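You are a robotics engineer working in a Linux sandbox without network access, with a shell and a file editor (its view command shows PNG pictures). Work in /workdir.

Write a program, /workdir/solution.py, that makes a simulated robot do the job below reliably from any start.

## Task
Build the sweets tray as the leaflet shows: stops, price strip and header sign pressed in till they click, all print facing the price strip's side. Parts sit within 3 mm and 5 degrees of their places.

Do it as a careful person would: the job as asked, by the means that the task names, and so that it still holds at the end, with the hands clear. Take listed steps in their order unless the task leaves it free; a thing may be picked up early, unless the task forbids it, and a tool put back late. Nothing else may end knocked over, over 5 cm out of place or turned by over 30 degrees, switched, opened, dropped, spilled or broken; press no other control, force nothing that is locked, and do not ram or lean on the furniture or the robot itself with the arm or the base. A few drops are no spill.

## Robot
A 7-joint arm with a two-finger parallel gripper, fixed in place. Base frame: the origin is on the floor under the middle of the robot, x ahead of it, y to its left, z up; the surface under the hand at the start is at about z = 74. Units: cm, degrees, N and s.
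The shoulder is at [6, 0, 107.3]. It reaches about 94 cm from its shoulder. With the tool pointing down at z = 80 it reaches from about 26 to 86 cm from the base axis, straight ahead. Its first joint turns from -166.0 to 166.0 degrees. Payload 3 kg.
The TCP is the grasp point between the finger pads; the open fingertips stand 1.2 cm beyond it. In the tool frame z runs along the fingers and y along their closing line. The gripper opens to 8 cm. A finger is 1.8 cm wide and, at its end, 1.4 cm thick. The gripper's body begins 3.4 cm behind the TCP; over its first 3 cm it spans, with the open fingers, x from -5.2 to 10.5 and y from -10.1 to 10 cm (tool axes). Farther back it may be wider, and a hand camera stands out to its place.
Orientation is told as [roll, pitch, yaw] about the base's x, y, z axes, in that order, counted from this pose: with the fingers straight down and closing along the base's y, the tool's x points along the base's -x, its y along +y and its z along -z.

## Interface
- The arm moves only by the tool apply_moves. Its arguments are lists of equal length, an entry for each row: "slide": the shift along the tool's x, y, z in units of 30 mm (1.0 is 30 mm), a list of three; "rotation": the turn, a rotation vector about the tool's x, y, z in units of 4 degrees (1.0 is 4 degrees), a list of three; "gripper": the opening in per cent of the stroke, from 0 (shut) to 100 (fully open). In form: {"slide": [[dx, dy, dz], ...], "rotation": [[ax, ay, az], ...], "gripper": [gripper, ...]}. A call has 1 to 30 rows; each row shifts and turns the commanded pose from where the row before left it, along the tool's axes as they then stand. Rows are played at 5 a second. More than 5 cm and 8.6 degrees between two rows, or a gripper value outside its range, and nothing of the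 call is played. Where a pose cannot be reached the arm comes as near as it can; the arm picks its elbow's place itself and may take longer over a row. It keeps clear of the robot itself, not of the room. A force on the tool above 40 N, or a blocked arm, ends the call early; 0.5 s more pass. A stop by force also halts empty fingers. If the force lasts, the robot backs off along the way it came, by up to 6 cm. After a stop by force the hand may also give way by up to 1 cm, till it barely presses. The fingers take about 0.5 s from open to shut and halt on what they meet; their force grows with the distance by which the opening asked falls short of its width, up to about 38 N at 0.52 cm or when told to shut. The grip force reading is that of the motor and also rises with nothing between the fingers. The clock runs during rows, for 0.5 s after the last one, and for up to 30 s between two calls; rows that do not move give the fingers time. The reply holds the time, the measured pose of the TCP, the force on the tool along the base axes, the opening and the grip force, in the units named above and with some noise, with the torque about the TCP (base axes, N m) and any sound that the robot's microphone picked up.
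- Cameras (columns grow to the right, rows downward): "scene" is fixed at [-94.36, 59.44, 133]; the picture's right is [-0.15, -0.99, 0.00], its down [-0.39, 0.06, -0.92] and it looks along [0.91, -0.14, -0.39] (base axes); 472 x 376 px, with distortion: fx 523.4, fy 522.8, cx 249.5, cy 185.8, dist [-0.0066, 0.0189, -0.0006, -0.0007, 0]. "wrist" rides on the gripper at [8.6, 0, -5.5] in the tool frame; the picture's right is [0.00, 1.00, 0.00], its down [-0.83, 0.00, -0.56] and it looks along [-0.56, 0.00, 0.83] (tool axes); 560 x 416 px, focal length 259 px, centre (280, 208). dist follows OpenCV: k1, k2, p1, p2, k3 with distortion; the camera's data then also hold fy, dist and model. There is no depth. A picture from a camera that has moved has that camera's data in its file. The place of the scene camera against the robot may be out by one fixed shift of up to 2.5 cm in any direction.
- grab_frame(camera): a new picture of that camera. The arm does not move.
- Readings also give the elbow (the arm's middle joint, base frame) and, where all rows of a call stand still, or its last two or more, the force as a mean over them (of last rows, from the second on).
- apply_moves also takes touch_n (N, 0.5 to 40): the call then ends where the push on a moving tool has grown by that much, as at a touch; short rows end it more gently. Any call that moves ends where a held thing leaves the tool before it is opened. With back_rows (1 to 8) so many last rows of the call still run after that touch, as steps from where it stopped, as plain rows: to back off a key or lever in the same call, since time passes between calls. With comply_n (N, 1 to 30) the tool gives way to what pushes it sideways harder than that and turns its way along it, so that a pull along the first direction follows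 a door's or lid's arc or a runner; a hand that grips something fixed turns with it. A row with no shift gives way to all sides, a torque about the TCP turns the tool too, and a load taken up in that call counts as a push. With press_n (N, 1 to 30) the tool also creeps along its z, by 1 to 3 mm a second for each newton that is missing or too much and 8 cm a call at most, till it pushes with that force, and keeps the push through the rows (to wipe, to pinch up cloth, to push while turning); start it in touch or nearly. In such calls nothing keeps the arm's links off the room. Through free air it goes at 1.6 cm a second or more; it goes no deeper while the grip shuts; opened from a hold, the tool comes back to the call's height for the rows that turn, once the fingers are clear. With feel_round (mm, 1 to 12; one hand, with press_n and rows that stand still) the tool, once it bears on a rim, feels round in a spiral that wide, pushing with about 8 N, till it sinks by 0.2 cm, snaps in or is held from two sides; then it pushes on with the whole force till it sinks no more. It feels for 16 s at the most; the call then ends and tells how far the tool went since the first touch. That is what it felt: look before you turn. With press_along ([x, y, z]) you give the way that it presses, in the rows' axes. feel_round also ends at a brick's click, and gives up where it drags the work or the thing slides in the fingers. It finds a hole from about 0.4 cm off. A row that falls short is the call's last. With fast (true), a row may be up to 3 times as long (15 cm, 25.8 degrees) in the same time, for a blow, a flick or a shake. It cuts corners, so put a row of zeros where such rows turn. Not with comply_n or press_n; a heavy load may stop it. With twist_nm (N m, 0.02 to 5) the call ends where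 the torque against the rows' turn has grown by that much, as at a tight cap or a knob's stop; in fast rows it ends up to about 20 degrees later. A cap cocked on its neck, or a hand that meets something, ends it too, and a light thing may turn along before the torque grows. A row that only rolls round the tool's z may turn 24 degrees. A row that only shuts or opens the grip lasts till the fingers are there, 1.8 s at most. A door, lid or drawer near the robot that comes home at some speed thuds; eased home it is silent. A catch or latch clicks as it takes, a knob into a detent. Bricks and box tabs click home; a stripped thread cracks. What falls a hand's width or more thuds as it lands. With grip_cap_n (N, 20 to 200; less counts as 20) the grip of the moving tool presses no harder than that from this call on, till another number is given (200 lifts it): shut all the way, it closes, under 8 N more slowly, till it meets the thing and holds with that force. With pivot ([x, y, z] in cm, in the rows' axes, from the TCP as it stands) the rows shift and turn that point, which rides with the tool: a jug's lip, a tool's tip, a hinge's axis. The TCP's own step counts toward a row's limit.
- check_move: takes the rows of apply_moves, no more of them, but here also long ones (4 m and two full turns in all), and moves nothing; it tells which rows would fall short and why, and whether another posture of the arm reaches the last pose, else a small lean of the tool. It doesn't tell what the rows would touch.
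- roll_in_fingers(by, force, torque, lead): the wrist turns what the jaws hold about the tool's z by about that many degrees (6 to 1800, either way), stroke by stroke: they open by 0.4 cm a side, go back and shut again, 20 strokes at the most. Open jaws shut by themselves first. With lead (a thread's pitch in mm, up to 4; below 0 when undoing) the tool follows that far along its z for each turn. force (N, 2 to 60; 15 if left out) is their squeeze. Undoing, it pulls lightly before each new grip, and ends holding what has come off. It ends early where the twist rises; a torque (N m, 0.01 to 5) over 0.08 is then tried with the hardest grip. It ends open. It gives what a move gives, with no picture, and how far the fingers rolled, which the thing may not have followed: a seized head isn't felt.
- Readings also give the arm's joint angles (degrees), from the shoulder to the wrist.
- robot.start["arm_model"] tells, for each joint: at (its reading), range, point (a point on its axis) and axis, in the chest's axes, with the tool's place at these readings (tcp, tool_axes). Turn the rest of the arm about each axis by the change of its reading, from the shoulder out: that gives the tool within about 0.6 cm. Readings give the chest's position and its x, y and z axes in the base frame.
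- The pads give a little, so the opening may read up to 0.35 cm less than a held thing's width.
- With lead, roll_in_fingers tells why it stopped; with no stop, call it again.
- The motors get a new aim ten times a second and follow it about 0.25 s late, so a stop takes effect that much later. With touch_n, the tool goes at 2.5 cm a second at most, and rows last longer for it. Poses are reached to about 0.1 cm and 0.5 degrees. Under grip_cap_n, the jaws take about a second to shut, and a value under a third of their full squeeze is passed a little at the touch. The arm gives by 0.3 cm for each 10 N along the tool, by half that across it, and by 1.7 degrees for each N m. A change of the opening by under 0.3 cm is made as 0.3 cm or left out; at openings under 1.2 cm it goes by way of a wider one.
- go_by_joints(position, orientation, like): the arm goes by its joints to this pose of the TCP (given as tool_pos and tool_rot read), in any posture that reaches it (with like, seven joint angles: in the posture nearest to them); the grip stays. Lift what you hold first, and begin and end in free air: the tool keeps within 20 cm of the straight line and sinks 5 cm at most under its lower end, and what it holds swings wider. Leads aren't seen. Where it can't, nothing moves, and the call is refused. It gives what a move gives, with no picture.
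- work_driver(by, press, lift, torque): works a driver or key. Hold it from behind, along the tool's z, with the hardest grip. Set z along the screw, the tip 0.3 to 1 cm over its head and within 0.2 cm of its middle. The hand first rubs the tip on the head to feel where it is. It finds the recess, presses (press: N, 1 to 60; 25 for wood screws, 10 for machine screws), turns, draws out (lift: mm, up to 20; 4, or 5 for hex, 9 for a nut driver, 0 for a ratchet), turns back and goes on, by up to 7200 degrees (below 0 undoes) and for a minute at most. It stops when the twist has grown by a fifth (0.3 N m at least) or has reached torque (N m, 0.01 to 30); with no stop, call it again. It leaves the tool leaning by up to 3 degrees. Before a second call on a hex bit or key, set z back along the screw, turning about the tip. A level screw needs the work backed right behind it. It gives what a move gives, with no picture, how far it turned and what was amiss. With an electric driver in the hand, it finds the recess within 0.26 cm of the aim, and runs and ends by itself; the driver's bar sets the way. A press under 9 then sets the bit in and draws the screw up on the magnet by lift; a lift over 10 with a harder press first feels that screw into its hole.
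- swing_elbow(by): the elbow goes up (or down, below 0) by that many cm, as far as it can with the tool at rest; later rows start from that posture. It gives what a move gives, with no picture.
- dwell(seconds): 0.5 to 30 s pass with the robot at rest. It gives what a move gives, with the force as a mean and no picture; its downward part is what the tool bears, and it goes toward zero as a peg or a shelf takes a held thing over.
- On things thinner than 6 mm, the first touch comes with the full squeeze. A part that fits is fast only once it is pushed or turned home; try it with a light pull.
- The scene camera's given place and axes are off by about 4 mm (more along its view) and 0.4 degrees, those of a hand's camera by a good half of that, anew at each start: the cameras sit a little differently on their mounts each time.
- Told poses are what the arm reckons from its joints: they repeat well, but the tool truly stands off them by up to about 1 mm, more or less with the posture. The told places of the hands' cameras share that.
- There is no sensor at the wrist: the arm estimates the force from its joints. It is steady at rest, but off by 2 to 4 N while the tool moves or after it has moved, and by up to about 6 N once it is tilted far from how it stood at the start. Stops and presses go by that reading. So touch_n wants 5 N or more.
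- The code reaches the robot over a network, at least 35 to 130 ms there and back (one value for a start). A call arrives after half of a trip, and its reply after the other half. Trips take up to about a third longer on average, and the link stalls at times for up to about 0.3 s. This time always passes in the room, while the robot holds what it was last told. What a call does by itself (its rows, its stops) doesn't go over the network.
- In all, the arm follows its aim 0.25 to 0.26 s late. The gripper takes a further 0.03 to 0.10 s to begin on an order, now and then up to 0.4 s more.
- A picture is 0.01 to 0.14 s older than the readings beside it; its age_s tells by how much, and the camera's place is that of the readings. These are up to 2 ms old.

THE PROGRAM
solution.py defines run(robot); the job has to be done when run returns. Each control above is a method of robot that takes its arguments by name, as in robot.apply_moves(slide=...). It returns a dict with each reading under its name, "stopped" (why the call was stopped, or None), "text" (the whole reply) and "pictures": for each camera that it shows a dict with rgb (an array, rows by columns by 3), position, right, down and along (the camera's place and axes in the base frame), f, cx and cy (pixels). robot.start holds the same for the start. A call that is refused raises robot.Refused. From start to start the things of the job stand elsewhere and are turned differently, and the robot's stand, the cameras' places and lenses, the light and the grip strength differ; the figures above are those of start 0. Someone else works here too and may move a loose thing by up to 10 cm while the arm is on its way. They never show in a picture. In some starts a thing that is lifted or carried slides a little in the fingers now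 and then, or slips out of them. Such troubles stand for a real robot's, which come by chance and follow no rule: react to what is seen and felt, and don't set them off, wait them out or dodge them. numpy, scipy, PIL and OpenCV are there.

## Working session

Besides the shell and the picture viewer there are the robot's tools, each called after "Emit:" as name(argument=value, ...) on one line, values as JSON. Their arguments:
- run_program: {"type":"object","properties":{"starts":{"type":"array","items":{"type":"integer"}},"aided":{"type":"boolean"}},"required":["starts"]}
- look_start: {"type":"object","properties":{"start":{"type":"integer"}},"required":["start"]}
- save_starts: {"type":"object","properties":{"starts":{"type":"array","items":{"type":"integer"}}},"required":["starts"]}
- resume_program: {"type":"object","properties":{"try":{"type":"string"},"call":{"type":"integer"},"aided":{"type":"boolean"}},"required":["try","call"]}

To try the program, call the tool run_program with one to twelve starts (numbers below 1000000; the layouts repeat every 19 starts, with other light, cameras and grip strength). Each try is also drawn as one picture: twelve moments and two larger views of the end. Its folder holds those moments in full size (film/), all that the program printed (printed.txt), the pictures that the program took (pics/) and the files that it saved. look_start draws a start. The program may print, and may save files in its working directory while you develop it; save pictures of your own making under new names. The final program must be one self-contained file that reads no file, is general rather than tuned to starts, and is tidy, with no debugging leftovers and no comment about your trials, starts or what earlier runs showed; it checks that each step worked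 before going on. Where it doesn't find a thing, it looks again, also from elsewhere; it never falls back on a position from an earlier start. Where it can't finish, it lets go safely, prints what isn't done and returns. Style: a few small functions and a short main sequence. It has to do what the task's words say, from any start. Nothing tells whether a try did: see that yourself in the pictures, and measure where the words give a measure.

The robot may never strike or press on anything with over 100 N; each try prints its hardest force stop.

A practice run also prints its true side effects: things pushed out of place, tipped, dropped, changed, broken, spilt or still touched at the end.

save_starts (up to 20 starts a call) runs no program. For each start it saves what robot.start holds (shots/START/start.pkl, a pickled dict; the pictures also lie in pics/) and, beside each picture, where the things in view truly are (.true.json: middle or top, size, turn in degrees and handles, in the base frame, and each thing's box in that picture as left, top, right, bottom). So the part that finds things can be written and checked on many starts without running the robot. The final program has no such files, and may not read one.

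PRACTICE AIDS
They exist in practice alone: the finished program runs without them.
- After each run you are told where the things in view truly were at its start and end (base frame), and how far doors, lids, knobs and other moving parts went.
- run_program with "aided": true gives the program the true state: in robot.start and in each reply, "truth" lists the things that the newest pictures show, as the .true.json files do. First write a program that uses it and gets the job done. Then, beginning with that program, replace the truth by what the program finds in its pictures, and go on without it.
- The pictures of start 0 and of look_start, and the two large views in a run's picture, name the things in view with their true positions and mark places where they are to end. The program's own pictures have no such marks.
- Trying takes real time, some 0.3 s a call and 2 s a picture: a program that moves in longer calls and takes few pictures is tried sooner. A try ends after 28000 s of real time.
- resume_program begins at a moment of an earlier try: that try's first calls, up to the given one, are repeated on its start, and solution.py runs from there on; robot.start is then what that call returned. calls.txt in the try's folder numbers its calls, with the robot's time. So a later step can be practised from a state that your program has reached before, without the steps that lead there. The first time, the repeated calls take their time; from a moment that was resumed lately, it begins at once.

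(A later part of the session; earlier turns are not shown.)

Emit:
run_program(starts=[4027,4028,4029,4030,4031,4032,4033,4034,4035,4036,4037,4042], aided=true)

```text
start 4027: the program ran to its end; ended at 1304 s after 696 calls; force stops 0; side effects: none; picture: runs/037_start4027/film.png
truly, at the start (base frame, cm): display tray base middle [40.2, 40.2, 75.5], turned -45.0 degrees; narrow notched rail middle [33.0, 25.4, 74.8], turned -41.0 degrees; wide notched rail middle [25.0, 23.6, 74.8], turned -45.0 degrees; lane divider middle [34.0, 61.9, 77.1], turned -43.0 degrees; lane divider middle [28.9, 74.1, 77.1], turned 48.0 degrees; lane divider middle [14.0, 60.7, 77.1], turned -41.0 degrees; lane divider middle [4.4, 69.2, 77.1], turned -112.0 degrees; spring pusher middle [52.6, 15.1, 76.9], turned 160.0 degrees; price tag middle [71.6, 21.3, 75.8], turned 162.0 degrees; spring pusher middle [70.3, 35.6, 76.9], turned -155.0 degrees; price tag middle [43.6, 10.7, 75.8], turned 122.0 degrees; spring pusher middle [63.5, 3.0, 76.9], turned 12.0 degrees; price tag middle [39.2, 7.4, 75.8], turned 125.0 degrees; front stop middle [15.4, 71.2, 74.5], turned 99.0 degrees; front stop middle [26.6, 67.6, 74.5], turned -143.0 degrees; front stop middle [9.6, 39.7, 74.5], turned -4.0 degrees
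truly, at the end (base frame, cm): display tray base middle [40.2, 40.2, 75.5], turned -45.0 degrees; narrow notched rail middle [44.4, 44.4, 76.6], turned 135.0 degrees; wide notched rail middle [35.8, 35.9, 76.6], turned -45.0 degrees; lane divider middle [33.0, 47.9, 78.9], turned 135.0 degrees; lane divider middle [38.0, 43.0, 78.9], turned -45.0 degrees; lane divider middle [47.9, 33.0, 78.9], turned -45.0 degrees; lane divider middle [42.9, 38.0, 78.9], turned 135.0 degrees; spring pusher middle [45.4, 35.6, 78.7], turned -45.0 degrees; price tag middle [28.5, 38.4, 78.4], turned -45.0 degrees; spring pusher middle [40.5, 40.5, 78.7], turned -45.0 degrees; price tag middle [33.3, 33.4, 78.4], turned -45.0 degrees; spring pusher middle [35.5, 45.4, 78.7], turned -45.0 degrees; price tag middle [38.3, 28.4, 78.4], turned -45.0 degrees; front stop middle [30.2, 40.1, 78.6], turned -45.0 degrees; front stop middle [35.1, 35.2, 78.6], turned -45.0 degrees; front stop middle [40.1, 30.2, 78.6], turned -45.0 degrees

start 4028: the program ran to its end; ended at 1094 s after 566 calls; force stops 0; side effects: none; picture: runs/037_start4028/film.png
truly, at the start (base frame, cm): display tray base middle [41.5, 49.9, 75.5], turned 135.0 degrees; narrow notched rail middle [28.2, 37.3, 74.8], turned -41.0 degrees; wide notched rail middle [22.8, 33.6, 74.8], turned 131.0 degrees; lane divider middle [26.6, 60.2, 77.1], turned -39.0 degrees; lane divider middle [29.0, 71.4, 77.1], turned -38.0 degrees; lane divider middle [14.0, 62.2, 77.1], turned 126.0 degrees; lane divider middle [21.7, 75.4, 77.1], turned 111.0 degrees; spring pusher middle [46.7, 18.9, 76.9], turned -137.0 degrees; price tag middle [60.3, 12.3, 75.8], turned -18.0 degrees; spring pusher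 middle [55.8, 25.9, 76.9], turned 139.0 degrees; price tag middle [38.1, 16.5, 75.8], turned 70.0 degrees; spring pusher middle [70.1, 24.6, 76.9], turned -54.0 degrees; price tag middle [35.2, 22.0, 75.8], turned -164.0 degrees; front stop middle [11.3, 78.8, 74.5], turned -134.0 degrees; front stop middle [14.9, 51.0, 74.5], turned -176.0 degrees; front stop middle [8.3, 66.1, 74.5], turned 57.0 degrees
truly, at the end (base frame, cm): display tray base middle [41.4, 49.8, 75.5], turned 135.0 degrees; narrow notched rail middle [37.2, 45.7, 76.6], turned -45.0 degrees; wide notched rail middle [45.8, 54.3, 76.6], turned 135.0 degrees; lane divider middle [33.7, 57.0, 78.9], turned -45.0 degrees; lane divider middle [48.6, 42.2, 78.9], turned -45.0 degrees; lane divider middle [38.6, 52.1, 78.9], turned 135.0 degrees; lane divider middle [43.6, 47.1, 78.9], turned 135.0 degrees; spring pusher middle [36.2, 54.6, 78.7], turned 135.0 degrees; price tag middle [53.1, 51.7, 78.4], turned 135.0 degrees; spring pusher middle [41.0, 49.5, 78.7], turned 135.0 degrees; price tag middle [48.2, 56.7, 78.4], turned 135.0 degrees; spring pusher middle [46.1, 44.7, 78.7], turned 135.0 degrees; price tag middle [43.2, 61.6, 78.4], turned 135.0 degrees; front stop middle [41.5, 59.9, 78.6], turned 135.0 degrees; front stop middle [46.5, 55.0, 78.6], turned 135.0 degrees; front stop middle [51.4, 50.0, 78.6], turned -45.0 degrees

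start 4029: the program ran to its end; ended at 1071 s after 579 calls; force stops 0; side effects: none; picture: runs/037_start4029/film.png
truly, at the start (base frame, cm): display tray base middle [47.2, 47.2, 75.5], turned -45.0 degrees; narrow notched rail middle [36.6, 36.6, 74.8], turned -45.0 degrees; wide notched rail middle [40.5, 24.1, 74.8], turned -47.0 degrees; lane divider middle [40.7, 71.3, 77.1], turned 34.0 degrees; lane divider middle [6.0, 55.8, 77.1], turned 46.0 degrees; lane divider middle [25.9, 73.2, 77.1], turned -50.0 degrees; lane divider middle [7.9, 77.7, 77.1], turned -16.0 degrees; spring pusher middle [56.2, 27.6, 76.9], turned -56.0 degrees; price tag middle [58.8, 6.6, 75.8], turned -150.0 degrees; spring pusher middle [62.8, 19.3, 76.9], turned 103.0 degrees; price tag middle [67.3, 42.7, 75.8], turned -13.0 degrees; spring pusher middle [78.4, 7.1, 76.9], turned 40.0 degrees; price tag middle [78.1, 22.8, 75.8], turned -40.0 degrees; front stop middle [24.0, 55.1, 74.5], turned 70.0 degrees; front stop middle [32.0, 84.1, 74.5], turned 165.0 degrees; front stop middle [35.4, 66.9, 74.5], turned -52.0 degrees
truly, at the end (base frame, cm): display tray base middle [47.2, 47.2, 75.5], turned -45.0 degrees; narrow notched rail middle [51.4, 51.5, 76.6], turned -45.0 degrees; wide notched rail middle [43.0, 42.9, 76.6], turned -45.0 degrees; lane divider middle [50.0, 45.1, 78.9], turned 135.0 degrees; lane divider middle [54.9, 40.1, 78.9], turned 136.0 degrees; lane divider middle [40.1, 55.0, 78.9], turned 135.0 degrees; lane divider middle [45.1, 50.0, 78.9], turned 135.0 degrees; spring pusher middle [47.5, 47.5, 78.7], turned -45.0 degrees; price tag middle [35.6, 45.4, 78.4], turned -45.0 degrees; spring pusher middle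 [52.5, 42.6, 78.7], turned -45.0 degrees; price tag middle [40.5, 40.5, 78.4], turned -45.0 degrees; spring pusher middle [42.6, 52.5, 78.7], turned -45.0 degrees; price tag middle [45.4, 35.5, 78.4], turned -45.0 degrees; front stop middle [37.3, 47.2, 78.6], turned -45.0 degrees; front stop middle [47.2, 37.3, 78.6], turned -45.0 degrees; front stop middle [42.2, 42.2, 78.6], turned -45.0 degrees

start 4030: the program ran to its end; ended at 1034 s after 538 calls; force stops 0; side effects: none; picture: runs/037_start4030/film.png
truly, at the start (base frame, cm): display tray base middle [50.8, 36.6, 75.5], turned -45.0 degrees; narrow notched rail middle [39.4, 24.9, 74.8], turned -45.0 degrees; wide notched rail middle [35.2, 20.8, 74.8], turned -46.0 degrees; lane divider middle [31.6, 69.5, 77.1], turned -21.0 degrees; lane divider middle [39.4, 53.9, 77.1], turned -30.0 degrees; lane divider middle [24.2, 51.3, 77.1], turned 118.0 degrees; lane divider middle [20.2, 60.5, 77.1], turned 167.0 degrees; spring pusher middle [56.5, 14.7, 76.9], turned -29.0 degrees; price tag middle [59.1, 2.8, 75.8], turned 58.0 degrees; spring pusher middle [67.6, 14.5, 76.9], turned -49.0 degrees; price tag middle [65.8, 2.5, 75.8], turned -146.0 degrees; spring pusher middle [76.3, 8.7, 76.9], turned -66.0 degrees; price tag middle [47.9, 8.5, 75.8], turned -178.0 degrees; front stop middle [33.3, 45.1, 74.5], turned 48.0 degrees; front stop middle [26.8, 38.6, 74.5], turned 57.0 degrees; front stop middle [13.9, 42.6, 74.5], turned 147.0 degrees
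truly, at the end (base frame, cm): display tray base middle [50.8, 36.6, 75.5], turned -45.0 degrees; narrow notched rail middle [54.9, 40.9, 76.6], turned 135.0 degrees; wide notched rail middle [46.5, 32.3, 76.6], turned -45.0 degrees; lane divider middle [53.6, 34.5, 78.9], turned -45.0 degrees; lane divider middle [58.5, 29.5, 78.9], turned 135.0 degrees; lane divider middle [43.7, 44.4, 78.9], turned -45.0 degrees; lane divider middle [48.6, 39.5, 78.9], turned -45.0 degrees; spring pusher middle [46.2, 41.9, 78.7], turned -45.0 degrees; price tag middle [39.1, 34.8, 78.4], turned -45.0 degrees; spring pusher middle [56.0, 32.0, 78.7], turned -45.0 degrees; price tag middle [44.0, 29.9, 78.4], turned -45.0 degrees; spring pusher middle [51.1, 37.0, 78.7], turned -45.0 degrees; price tag middle [48.9, 24.9, 78.4], turned -45.0 degrees; front stop middle [40.8, 36.6, 78.6], turned -45.0 degrees; front stop middle [45.8, 31.6, 78.6], turned -45.0 degrees; front stop middle [50.7, 26.7, 78.6], turned -45.0 degrees

start 4031: the program ran to its end; ended at 1328 s after 738 calls; force stops 0; side effects: none; picture: runs/037_start4031/film.png
truly, at the start (base frame, cm): display tray base middle [47.2, 47.2, 75.5], turned -45.0 degrees; narrow notched rail middle [36.9, 33.3, 74.8], turned -42.0 degrees; wide notched rail middle [55.1, 26.6, 74.8], turned 44.0 degrees; lane divider middle [25.2, 84.9, 77.1], turned 22.0 degrees; lane divider middle [26.2, 53.8, 77.1], turned -71.0 degrees; lane divider middle [19.7, 60.7, 77.1], turned -70.0 degrees; lane divider middle [12.7, 47.2, 77.1], turned -122.0 degrees; spring pusher middle [77.4, 45.3, 76.9], turned -128.0 degrees; price tag middle [62.0, 3.9, 75.8], turned -129.0 degrees; spring pusher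 middle [59.6, 21.7, 76.9], turned -51.0 degrees; price tag middle [64.9, 10.1, 75.8], turned 108.0 degrees; spring pusher middle [69.7, 13.4, 76.9], turned 44.0 degrees; price tag middle [25.2, 36.9, 75.8], turned -85.0 degrees; front stop middle [20.1, 78.1, 74.5], turned 4.0 degrees; front stop middle [42.4, 70.5, 74.5], turned 114.0 degrees; front stop middle [32.7, 68.5, 74.5], turned 133.0 degrees
truly, at the end (base frame, cm): display tray base middle [47.2, 47.2, 75.5], turned -45.0 degrees; narrow notched rail middle [51.4, 51.4, 76.6], turned -45.0 degrees; wide notched rail middle [43.0, 42.9, 76.6], turned -45.0 degrees; lane divider middle [55.0, 40.1, 78.9], turned 135.0 degrees; lane divider middle [40.1, 54.9, 78.9], turned 135.0 degrees; lane divider middle [45.1, 50.0, 78.9], turned 135.0 degrees; lane divider middle [50.0, 45.0, 78.9], turned 135.0 degrees; spring pusher middle [52.5, 42.6, 78.7], turned -45.0 degrees; price tag middle [35.5, 45.5, 78.4], turned -45.0 degrees; spring pusher middle [47.5, 47.5, 78.7], turned -45.0 degrees; price tag middle [40.4, 40.5, 78.4], turned -45.0 degrees; spring pusher middle [42.6, 52.4, 78.7], turned -45.0 degrees; price tag middle [45.4, 35.5, 78.4], turned -45.0 degrees; front stop middle [47.2, 37.2, 78.6], turned 135.0 degrees; front stop middle [42.2, 42.2, 78.6], turned -45.0 degrees; front stop middle [37.3, 47.1, 78.6], turned -45.0 degrees

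start 4032: the program ran to its end; ended at 976 s after 539 calls; force stops 0; side effects: none; picture: runs/037_start4032/film.png
truly, at the start (base frame, cm): display tray base middle [60.4, 38.3, 75.5], turned -34.0 degrees; narrow notched rail middle [49.4, 24.7, 74.8], turned -41.0 degrees; wide notched rail middle [48.2, 15.9, 74.8], turned -48.0 degrees; lane divider middle [51.4, 55.7, 77.1], turned -43.0 degrees; lane divider middle [47.9, 61.9, 77.1], turned -62.0 degrees; lane divider middle [34.5, 60.6, 77.1], turned -33.0 degrees; lane divider middle [36.6, 75.5, 77.1], turned -88.0 degrees; spring pusher middle [67.0, 16.3, 76.9], turned -56.0 degrees; price tag middle [87.7, -7.2, 75.8], turned 3.0 degrees; spring pusher middle [76.9, 13.7, 76.9], turned -62.0 degrees; price tag middle [71.8, -3.7, 75.8], turned 48.0 degrees; spring pusher middle [84.5, 7.8, 76.9], turned 135.0 degrees; price tag middle [70.6, 2.8, 75.8], turned -45.0 degrees; front stop middle [36.9, 44.6, 74.5], turned 43.0 degrees; front stop middle [15.2, 64.2, 74.5], turned 60.0 degrees; front stop middle [39.4, 52.6, 74.5], turned 112.0 degrees
truly, at the end (base frame, cm): display tray base middle [60.4, 38.3, 75.5], turned -34.0 degrees; narrow notched rail middle [63.7, 43.3, 76.6], turned 146.0 degrees; wide notched rail middle [57.0, 33.3, 76.6], turned -34.0 degrees; lane divider middle [52.0, 44.6, 78.9], turned 146.0 degrees; lane divider middle [57.8, 40.7, 78.9], turned -34.0 degrees; lane divider middle [63.6, 36.8, 78.9], turned -34.0 degrees; lane divider middle [69.3, 32.8, 78.9], turned -34.0 degrees; spring pusher middle [66.4, 34.7, 78.7], turned -34.0 degrees; price tag middle [49.2, 34.4, 78.4], turned -34.0 degrees; spring pusher middle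 [54.9, 42.6, 78.7], turned -34.0 degrees; price tag middle [55.0, 30.4, 78.4], turned -35.0 degrees; spring pusher middle [60.7, 38.7, 78.7], turned -34.0 degrees; price tag middle [60.8, 26.5, 78.4], turned -34.0 degrees; front stop middle [62.2, 28.5, 78.6], turned -34.0 degrees; front stop middle [50.7, 36.4, 78.6], turned -34.0 degrees; front stop middle [56.4, 32.4, 78.6], turned -34.0 degrees

start 4033: the program ran to its end; ended at 975 s after 540 calls; force stops 0; side effects: none; picture: runs/037_start4033/film.png
truly, at the start (base frame, cm): display tray base middle [50.8, 36.6, 75.5], turned -45.0 degrees; narrow notched rail middle [40.5, 26.4, 74.8], turned -41.0 degrees; wide notched rail middle [35.3, 21.3, 74.8], turned -41.0 degrees; lane divider middle [40.6, 52.4, 77.1], turned -63.0 degrees; lane divider middle [35.7, 59.6, 77.1], turned 147.0 degrees; lane divider middle [29.5, 69.5, 77.1], turned 62.0 degrees; lane divider middle [28.8, 42.5, 77.1], turned 106.0 degrees; spring pusher middle [58.9, 17.5, 76.9], turned -46.0 degrees; price tag middle [48.9, 11.7, 75.8], turned -163.0 degrees; spring pusher middle [64.7, 9.8, 76.9], turned -34.0 degrees; price tag middle [83.7, 5.9, 75.8], turned 150.0 degrees; spring pusher middle [71.9, -0.3, 76.9], turned -170.0 degrees; price tag middle [85.9, 27.3, 75.8], turned 129.0 degrees; front stop middle [19.9, 67.8, 74.5], turned 13.0 degrees; front stop middle [22.6, 54.3, 74.5], turned 45.0 degrees; front stop middle [8.3, 60.8, 74.5], turned 153.0 degrees
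truly, at the end (base frame, cm): display tray base middle [50.8, 36.6, 75.5], turned -45.0 degrees; narrow notched rail middle [55.0, 40.8, 76.6], turned 135.0 degrees; wide notched rail middle [46.4, 32.3, 76.6], turned -45.0 degrees; lane divider middle [58.5, 29.5, 78.9], turned 135.0 degrees; lane divider middle [48.7, 39.5, 78.9], turned 135.0 degrees; lane divider middle [43.7, 44.4, 78.9], turned -45.0 degrees; lane divider middle [53.6, 34.5, 78.9], turned -45.0 degrees; spring pusher middle [56.1, 32.0, 78.7], turned -45.0 degrees; price tag middle [39.0, 34.9, 78.4], turned -45.0 degrees; spring pusher middle [51.1, 36.9, 78.7], turned -45.0 degrees; price tag middle [44.0, 29.9, 78.4], turned -45.0 degrees; spring pusher middle [46.1, 41.9, 78.7], turned -45.0 degrees; price tag middle [48.9, 25.0, 78.4], turned -45.0 degrees; front stop middle [50.7, 26.7, 78.6], turned -45.0 degrees; front stop middle [40.8, 36.6, 78.6], turned -45.0 degrees; front stop middle [45.7, 31.6, 78.6], turned -45.0 degrees

start 4034: the program ran to its end; ended at 1014 s after 557 calls; force stops 0; side effects: none; picture: runs/037_start4034/film.png
truly, at the start (base frame, cm): display tray base middle [50.8, 43.7, 75.5], turned -45.0 degrees; narrow notched rail middle [40.1, 33.0, 74.8], turned -48.0 degrees; wide notched rail middle [35.0, 29.8, 74.8], turned -42.0 degrees; lane divider middle [39.5, 62.7, 77.1], turned -74.0 degrees; lane divider middle [20.1, 57.2, 77.1], turned 40.0 degrees; lane divider middle [26.6, 84.8, 77.1], turned -161.0 degrees; lane divider middle [33.0, 75.8, 77.1], turned -54.0 degrees; spring pusher middle [78.9, 13.9, 76.9], turned -60.0 degrees; price tag middle [62.1, 28.1, 75.8], turned -94.0 degrees; spring pusher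 middle [66.9, 16.2, 76.9], turned -69.0 degrees; price tag middle [75.3, -3.0, 75.8], turned -107.0 degrees; spring pusher middle [51.3, 12.1, 76.9], turned -156.0 degrees; price tag middle [68.3, 33.5, 75.8], turned -146.0 degrees; front stop middle [33.7, 52.5, 74.5], turned -39.0 degrees; front stop middle [13.7, 67.5, 74.5], turned -72.0 degrees; front stop middle [27.9, 58.6, 74.5], turned 152.0 degrees
truly, at the end (base frame, cm): display tray base middle [50.8, 43.7, 75.5], turned -45.0 degrees; narrow notched rail middle [55.0, 47.9, 76.6], turned -45.0 degrees; wide notched rail middle [46.5, 39.4, 76.6], turned -45.0 degrees; lane divider middle [43.6, 51.5, 78.9], turned -45.0 degrees; lane divider middle [48.6, 46.5, 78.9], turned -45.0 degrees; lane divider middle [58.5, 36.6, 78.9], turned -45.0 degrees; lane divider middle [53.6, 41.5, 78.9], turned -45.0 degrees; spring pusher middle [46.1, 48.9, 78.7], turned -45.0 degrees; price tag middle [39.0, 41.9, 78.4], turned -45.0 degrees; spring pusher middle [56.1, 39.1, 78.7], turned -45.0 degrees; price tag middle [44.0, 36.9, 78.4], turned -45.0 degrees; spring pusher middle [51.1, 44.1, 78.7], turned -45.0 degrees; price tag middle [49.0, 32.0, 78.4], turned -45.0 degrees; front stop middle [50.7, 33.7, 78.6], turned 135.0 degrees; front stop middle [45.8, 38.7, 78.6], turned -45.0 degrees; front stop middle [40.8, 43.6, 78.6], turned -45.0 degrees

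start 4035: the program ran to its end; ended at 1367 s after 720 calls; force stops 0; side effects: none; picture: runs/037_start4035/film.png
truly, at the start (base frame, cm): display tray base middle [54.3, 47.3, 75.5], turned -45.0 degrees; narrow notched rail middle [43.4, 37.1, 74.8], turned -41.0 degrees; wide notched rail middle [51.7, 20.0, 74.8], turned -48.0 degrees; lane divider middle [38.8, 58.7, 77.1], turned -28.0 degrees; lane divider middle [25.6, 57.5, 77.1], turned -131.0 degrees; lane divider middle [32.7, 76.8, 77.1], turned -49.0 degrees; lane divider middle [26.4, 85.3, 77.1], turned 131.0 degrees; spring pusher middle [62.5, 24.6, 76.9], turned -44.0 degrees; price tag middle [75.1, 3.2, 75.8], turned 89.0 degrees; spring pusher middle [68.1, 20.9, 76.9], turned -47.0 degrees; price tag middle [84.3, 8.7, 75.8], turned 87.0 degrees; spring pusher middle [70.9, 14.0, 76.9], turned -50.0 degrees; price tag middle [81.6, 18.6, 75.8], turned 150.0 degrees; front stop middle [27.3, 40.6, 74.5], turned 110.0 degrees; front stop middle [21.7, 50.8, 76.3], turned 137.0 degrees; front stop middle [45.8, 77.1, 74.5], turned 176.0 degrees
truly, at the end (base frame, cm): display tray base middle [54.3, 47.3, 75.5], turned -45.0 degrees; narrow notched rail middle [58.5, 51.5, 76.6], turned 135.0 degrees; wide notched rail middle [50.0, 42.9, 76.6], turned -45.0 degrees; lane divider middle [52.1, 50.0, 78.9], turned -45.0 degrees; lane divider middle [47.2, 55.0, 78.9], turned 135.0 degrees; lane divider middle [57.1, 45.1, 78.9], turned -45.0 degrees; lane divider middle [62.0, 40.1, 78.9], turned 135.0 degrees; spring pusher middle [59.6, 42.7, 78.7], turned -45.0 degrees; price tag middle [42.6, 45.4, 78.4], turned -45.0 degrees; spring pusher middle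 [49.7, 52.5, 78.7], turned -45.0 degrees; price tag middle [47.5, 40.5, 78.4], turned -45.0 degrees; spring pusher middle [54.6, 47.6, 78.7], turned -45.0 degrees; price tag middle [52.5, 35.5, 78.4], turned -45.0 degrees; front stop middle [49.3, 42.2, 78.6], turned -45.0 degrees; front stop middle [44.4, 47.2, 78.6], turned 135.0 degrees; front stop middle [54.3, 37.3, 78.6], turned -45.0 degrees

start 4036: the program ran to its end; ended at 1014 s after 557 calls; force stops 0; side effects: none; picture: runs/037_start4036/film.png
truly, at the start (base frame, cm): display tray base middle [47.2, 40.2, 75.5], turned -45.0 degrees; narrow notched rail middle [35.4, 29.2, 74.8], turned -47.0 degrees; wide notched rail middle [30.5, 26.1, 74.8], turned -47.0 degrees; lane divider middle [26.8, 50.1, 77.1], turned -76.0 degrees; lane divider middle [6.6, 47.2, 77.1], turned 56.0 degrees; lane divider middle [15.3, 78.4, 77.1], turned 54.0 degrees; lane divider middle [15.3, 62.5, 77.1], turned 47.0 degrees; spring pusher middle [84.5, 4.9, 76.9], turned 39.0 degrees; price tag middle [58.6, 10.6, 75.8], turned -174.0 degrees; spring pusher middle [68.3, 24.3, 76.9], turned 81.0 degrees; price tag middle [65.2, 13.5, 75.8], turned 163.0 degrees; spring pusher middle [73.9, -4.4, 76.9], turned 107.0 degrees; price tag middle [73.1, 7.5, 75.8], turned 54.0 degrees; front stop middle [10.8, 57.7, 74.5], turned -83.0 degrees; front stop middle [31.4, 72.8, 74.5], turned 59.0 degrees; front stop middle [15.0, 37.4, 74.5], turned 10.0 degrees
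truly, at the end (base frame, cm): display tray base middle [47.2, 40.2, 75.5], turned -45.0 degrees; narrow notched rail middle [51.4, 44.4, 76.6], turned -45.0 degrees; wide notched rail middle [42.9, 35.9, 76.6], turned -45.0 degrees; lane divider middle [50.0, 38.1, 78.9], turned -45.0 degrees; lane divider middle [55.0, 33.1, 78.9], turned -45.0 degrees; lane divider middle [40.1, 47.9, 78.9], turned -45.0 degrees; lane divider middle [45.0, 43.0, 78.9], turned -45.0 degrees; spring pusher middle [47.5, 40.5, 78.7], turned -45.0 degrees; price tag middle [35.5, 38.4, 78.4], turned -45.0 degrees; spring pusher middle [52.4, 35.5, 78.7], turned -45.0 degrees; price tag middle [40.5, 33.4, 78.4], turned -45.0 degrees; spring pusher middle [42.5, 45.4, 78.7], turned -45.0 degrees; price tag middle [45.4, 28.4, 78.4], turned -45.0 degrees; front stop middle [42.2, 35.2, 78.6], turned -45.0 degrees; front stop middle [37.2, 40.1, 78.6], turned -45.0 degrees; front stop middle [47.1, 30.2, 78.6], turned 135.0 degrees

start 4037: the program ran to its end; ended at 1065 s after 574 calls; force stops 0; side effects: none; picture: runs/037_start4037/film.png
truly, at the start (base frame, cm): display tray base middle [50.8, 36.6, 75.5], turned -45.0 degrees; narrow notched rail middle [40.8, 25.9, 74.8], turned -47.0 degrees; wide notched rail middle [37.1, 18.7, 74.8], turned -44.0 degrees; lane divider middle [33.7, 51.6, 77.1], turned -37.0 degrees; lane divider middle [38.4, 47.5, 77.1], turned -44.0 degrees; lane divider middle [25.9, 69.7, 77.1], turned -41.0 degrees; lane divider middle [22.5, 52.4, 77.1], turned 104.0 degrees; spring pusher middle [75.4, -8.7, 76.9], turned 104.0 degrees; price tag middle [59.3, 10.4, 75.8], turned 138.0 degrees; spring pusher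 middle [65.3, 16.7, 76.9], turned -42.0 degrees; price tag middle [54.4, 15.0, 75.8], turned -166.0 degrees; spring pusher middle [75.1, 4.8, 76.9], turned -45.0 degrees; price tag middle [62.7, 5.7, 75.8], turned 10.0 degrees; front stop middle [45.0, 59.8, 74.5], turned 132.0 degrees; front stop middle [31.2, 61.9, 74.5], turned 108.0 degrees; front stop middle [18.5, 33.8, 74.5], turned 154.0 degrees
truly, at the end (base frame, cm): display tray base middle [50.8, 36.7, 75.5], turned -45.0 degrees; narrow notched rail middle [54.9, 40.9, 76.6], turned -45.0 degrees; wide notched rail middle [46.4, 32.4, 76.6], turned -45.0 degrees; lane divider middle [48.6, 39.6, 78.9], turned 135.0 degrees; lane divider middle [58.5, 29.6, 78.9], turned 135.0 degrees; lane divider middle [43.6, 44.5, 78.9], turned 135.0 degrees; lane divider middle [53.5, 34.6, 78.9], turned -45.0 degrees; spring pusher middle [51.1, 37.1, 78.7], turned -45.0 degrees; price tag middle [39.0, 34.9, 78.4], turned -45.0 degrees; spring pusher middle [56.1, 32.1, 78.7], turned -45.0 degrees; price tag middle [44.0, 29.9, 78.4], turned -45.0 degrees; spring pusher middle [46.1, 42.0, 78.7], turned -45.0 degrees; price tag middle [48.9, 25.0, 78.4], turned -45.0 degrees; front stop middle [45.7, 31.7, 78.6], turned -45.0 degrees; front stop middle [40.8, 36.6, 78.6], turned -45.0 degrees; front stop middle [50.7, 26.7, 78.6], turned 135.0 degrees

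start 4042: the program ran to its end; ended at 1119 s after 556 calls; force stops 0; side effects: none; picture: runs/037_start4042/film.png
truly, at the start (base frame, cm): display tray base middle [47.2, 40.2, 75.5], turned -45.0 degrees; narrow notched rail middle [36.8, 29.5, 74.8], turned -44.0 degrees; wide notched rail middle [32.6, 24.5, 74.8], turned -41.0 degrees; lane divider middle [30.8, 52.7, 77.1], turned 129.0 degrees; lane divider middle [38.1, 63.1, 77.1], turned 42.0 degrees; lane divider middle [26.6, 60.2, 77.1], turned 123.0 degrees; lane divider middle [9.3, 71.9, 77.1], turned -10.0 degrees; spring pusher middle [49.1, 13.6, 76.9], turned -28.0 degrees; price tag middle [62.5, 28.5, 75.8], turned 18.0 degrees; spring pusher middle [62.6, 14.5, 76.9], turned 139.0 degrees; price tag middle [59.8, 2.1, 75.8], turned -17.0 degrees; spring pusher middle [75.5, 5.2, 76.9], turned 27.0 degrees; price tag middle [62.3, -4.8, 75.8], turned -149.0 degrees; front stop middle [28.1, 83.0, 74.5], turned 69.0 degrees; front stop middle [21.8, 68.0, 74.5], turned -10.0 degrees; front stop middle [19.0, 47.0, 74.5], turned 154.0 degrees
truly, at the end (base frame, cm): display tray base middle [47.2, 40.2, 75.5], turned -45.0 degrees; narrow notched rail middle [51.4, 44.4, 76.6], turned 135.0 degrees; wide notched rail middle [42.9, 35.9, 76.6], turned -45.0 degrees; lane divider middle [40.0, 47.9, 78.9], turned 135.0 degrees; lane divider middle [45.1, 43.0, 78.9], turned 135.0 degrees; lane divider middle [49.9, 38.0, 78.9], turned -45.0 degrees; lane divider middle [54.9, 33.1, 78.9], turned -45.0 degrees; spring pusher middle [52.5, 35.6, 78.7], turned -45.0 degrees; price tag middle [35.5, 38.4, 78.4], turned -45.0 degrees; spring pusher middle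 [42.5, 45.5, 78.7], turned -45.0 degrees; price tag middle [40.5, 33.4, 78.4], turned -45.0 degrees; spring pusher middle [47.5, 40.5, 78.7], turned -45.0 degrees; price tag middle [45.4, 28.5, 78.4], turned -45.0 degrees; front stop middle [47.1, 30.2, 78.6], turned 135.0 degrees; front stop middle [42.2, 35.2, 78.6], turned -45.0 degrees; front stop middle [37.2, 40.1, 78.6], turned -45.0 degrees
```

```bash
cd /workdir && ls && cat build.py && cat ov.sh && wc -l src/*.py
```

```text
build.py
cases.pkl
crop.py
dbg.py
det.pkl
dev_probe.py
dev_survey.py
dv.py
e1.py
e2.py
e3.py
e4.py
e5.py
e6.py
ed.py
f.sh
fit.pkl
fit0.py
fit1.py
fitlc.py
geo0.py
h1.err
h1.pkl
h2.pkl
hdr.pkl
hooks.py
lay.py
lib0.py
mkcases.py
mkres.py
mkways.py
mont.py
o1.txt
o2.txt
old
ov.py
ov.sh
pics
rect.py
runs
shots
smoke.py
sol.py
solution.py
src
st.py
start0
stats.py
t1.py
t10.py
t11.py
t11a.txt
t11b.txt
t12.py
t13.py
t14.py
t15.py
t16.py
t17.py
t18.py
t19.py
t2.py
t20.py
t21.py
t22.py
t23.py
t24.py
t25.py
t26.py
t27.py
t28.py
t29.py
t3.py
t30.py
t31.py
t32.py
t33.py
t4.py
t5.py
t6.py
t7.py
t8.py
t9.py
tcase.py
tdet.py
tfind.py
tint.pkl
tplan.py
track.txt
truthfit.pkl
tsurv.py
two.py
v
ways.pkl
x_drag.py
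x_drag2.py
x_drop.py
x_keys.py
x_miss.py
x_probe.py
x_res.py
x_settle.py
import os,sys,re
src=''.join(open(f'/workdir/src/{n}').read() for n in sorted(os.listdir('/workdir/src')) if n.endswith('.py'))
if 'final' in sys.argv:
    src=''.join(l for l in src.splitlines(True) if not l.rstrip().endswith('#dev'))
else:
    src+=open('/workdir/hooks.py').read()
    for extra in sys.argv[1:]: src+=open(extra).read()
open('/workdir/solution.py','w').write(src)
compile(src,'solution.py','exec')
print(len(src.splitlines()),'lines')
for d in runs/$1_*; do echo "== ${d#*start} $(grep -c twist $d/printed.txt)tw"; grep -hE "Trying|SLID|Stopped|built|no click|feel round|DRAG|Traceback|UNTWIST|in recover" $d/printed.txt | cut -c1-${2:-130}; done
  254 src/a_geom.py
  175 src/b_view.py
  371 src/b_wfind.py
  190 src/c_arm.py
  246 src/d_plan.py
  265 src/e_bench.py
  380 src/f_skills.py
 1881 total
```

```bash
cd /workdir && sh ov.sh 037 200 | head -150
```

```text
== 4027 9tw
Trying again: the arm was stopped on its way (stopped in row 10: the held thing left the tool; the commanded pose is now the measured one).
Trying again: the pusher is not where it was.
Trying again: the arm was stopped on its way (stopped in row 4: the held thing left the tool; the commanded pose is now the measured one).
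The tray is built.
== 4028 7tw
Trying again: the narrow rail is not where it was.
Trying again: the arm was stopped on its way (stopped in row 7: the held thing left the tool; the commanded pose is now the measured one).
[  994 p126]   feel round [1.0, -1.1, 2.1] ['stopped in row 4: it sank and bears again, or is held from two sides; the commanded pose is now the measured one']
The tray is built.
== 4029 5tw
The tray is built.
== 4030 6tw
The tray is built.
== 4031 9tw
[  280 p43]   in hand [ 0.07  0.01  0.98  0.19 17.78 -0.16] [0.59 0.56 0.53 0.38] ('SLID', array([0.88, 0.83, 0.85, 0.72])) w 0.51 err [0. 0. 0.] tilt 18/19
Trying again: the arm was stopped on its way (stopped in row 6: the held thing left the tool; the commanded pose is now the measured one).
Trying again: the hand met something on its way to the stop.
Trying again: the stop is not where it was.
Trying again: the arm was stopped on its way (stopped in row 20: the held thing left the tool; the commanded pose is now the measured one).
Trying again: the arm was stopped on its way (stopped in row 7: the held thing left the tool; the commanded pose is now the measured one).
[ 1232 p159]   feel round [-0.9, -0.8, 2.1] ['stopped in row 4: it sank and bears again, or is held from two sides; the commanded pose is now the measured one']
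The tray is built.
== 4032 6tw
The tray is built.
== 4033 12tw
[  788 p102]   in hand [ 0.02 -0.03  0.18  0.05  0.06  0.02] [1.07 0.93 0.8  0.73] ('SLID', array([1.08, 0.94, 0.82, 0.79])) w 4.54 err [-0.1 -0.2 -0.1] tilt 0/1
[  796 p102]   feel round [-1.1, 1.7, -0.6] ['stopped in row 4: it sank and bears again, or is held from two sides; the commanded pose is now the measured one']
The tray is built.
== 4034 5tw
[  596 p83] DRAG stop [ 33.8  52.4  74.5 -39.2   0.    1.   -0.1] [ 61.94  58.4   76.15  -0.     0.   -89.87] [-0.3  -0.85  1.67] [-4.33  2.5   0.  ]
The tray is built.
== 4035 12tw
[  260 p39]   in hand [-0.02  0.02  0.37  0.29 -1.13 -0.03] [1.08 0.91 0.85 0.73] ('SLID', array([1.1 , 0.92, 0.9 , 0.8 ])) w 0.52 err [ 0.2 -0.1  0. ] tilt 1/2
[  569 p79] DRAG stop [ 46.   77.   74.5 176.9   0.    1.   -0.1] [62.36 87.63 76.79 32.    0.11 90.2 ] [0.67 0.61 2.32] [-4.33 -2.5   0.  ]
Trying again: the arm was stopped on its way (stopped in row 12: the held thing left the tool; the commanded pose is now the measured one).
Trying again: the arm was stopped on its way (stopped in row 19: the held thing left the tool; the commanded pose is now the measured one).
Trying again: the arm was stopped on its way (stopped in row 6: the held thing left the tool; the commanded pose is now the measured one).
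The tray is built.
== 4036 10tw
Trying again: the stop is not where it was.
The tray is built.
== 4037 13tw
Trying again: the stop is not where it was.
The tray is built.
== 4042 6tw
[  635 p83] DRAG stop [28.  83.  74.5 69.3 -0.   1.  -0.1] [ 74.87  86.69  76.77  32.     0.14 -89.75] [0.58 0.71 2.3 ] [ 2.5  -4.33  0.  ]
[  683 p88] DRAG stop [  28.9   81.7   74.5 -111.     0.    -1.    -0.1] [73.94 84.51 76.5  16.    0.12 90.42] [ 0.5  -0.52  2.02] [-2.5  -4.33  0.  ]
[  738 p93] DRAG stop [  27.8   79.7   74.5 -112.3    0.    -1.    -0.1] [74.35 83.68 76.52 16.    0.11 90.39] [0.82 0.86 2.05] [-2.5  -4.33  0.  ]
The tray is built.
```

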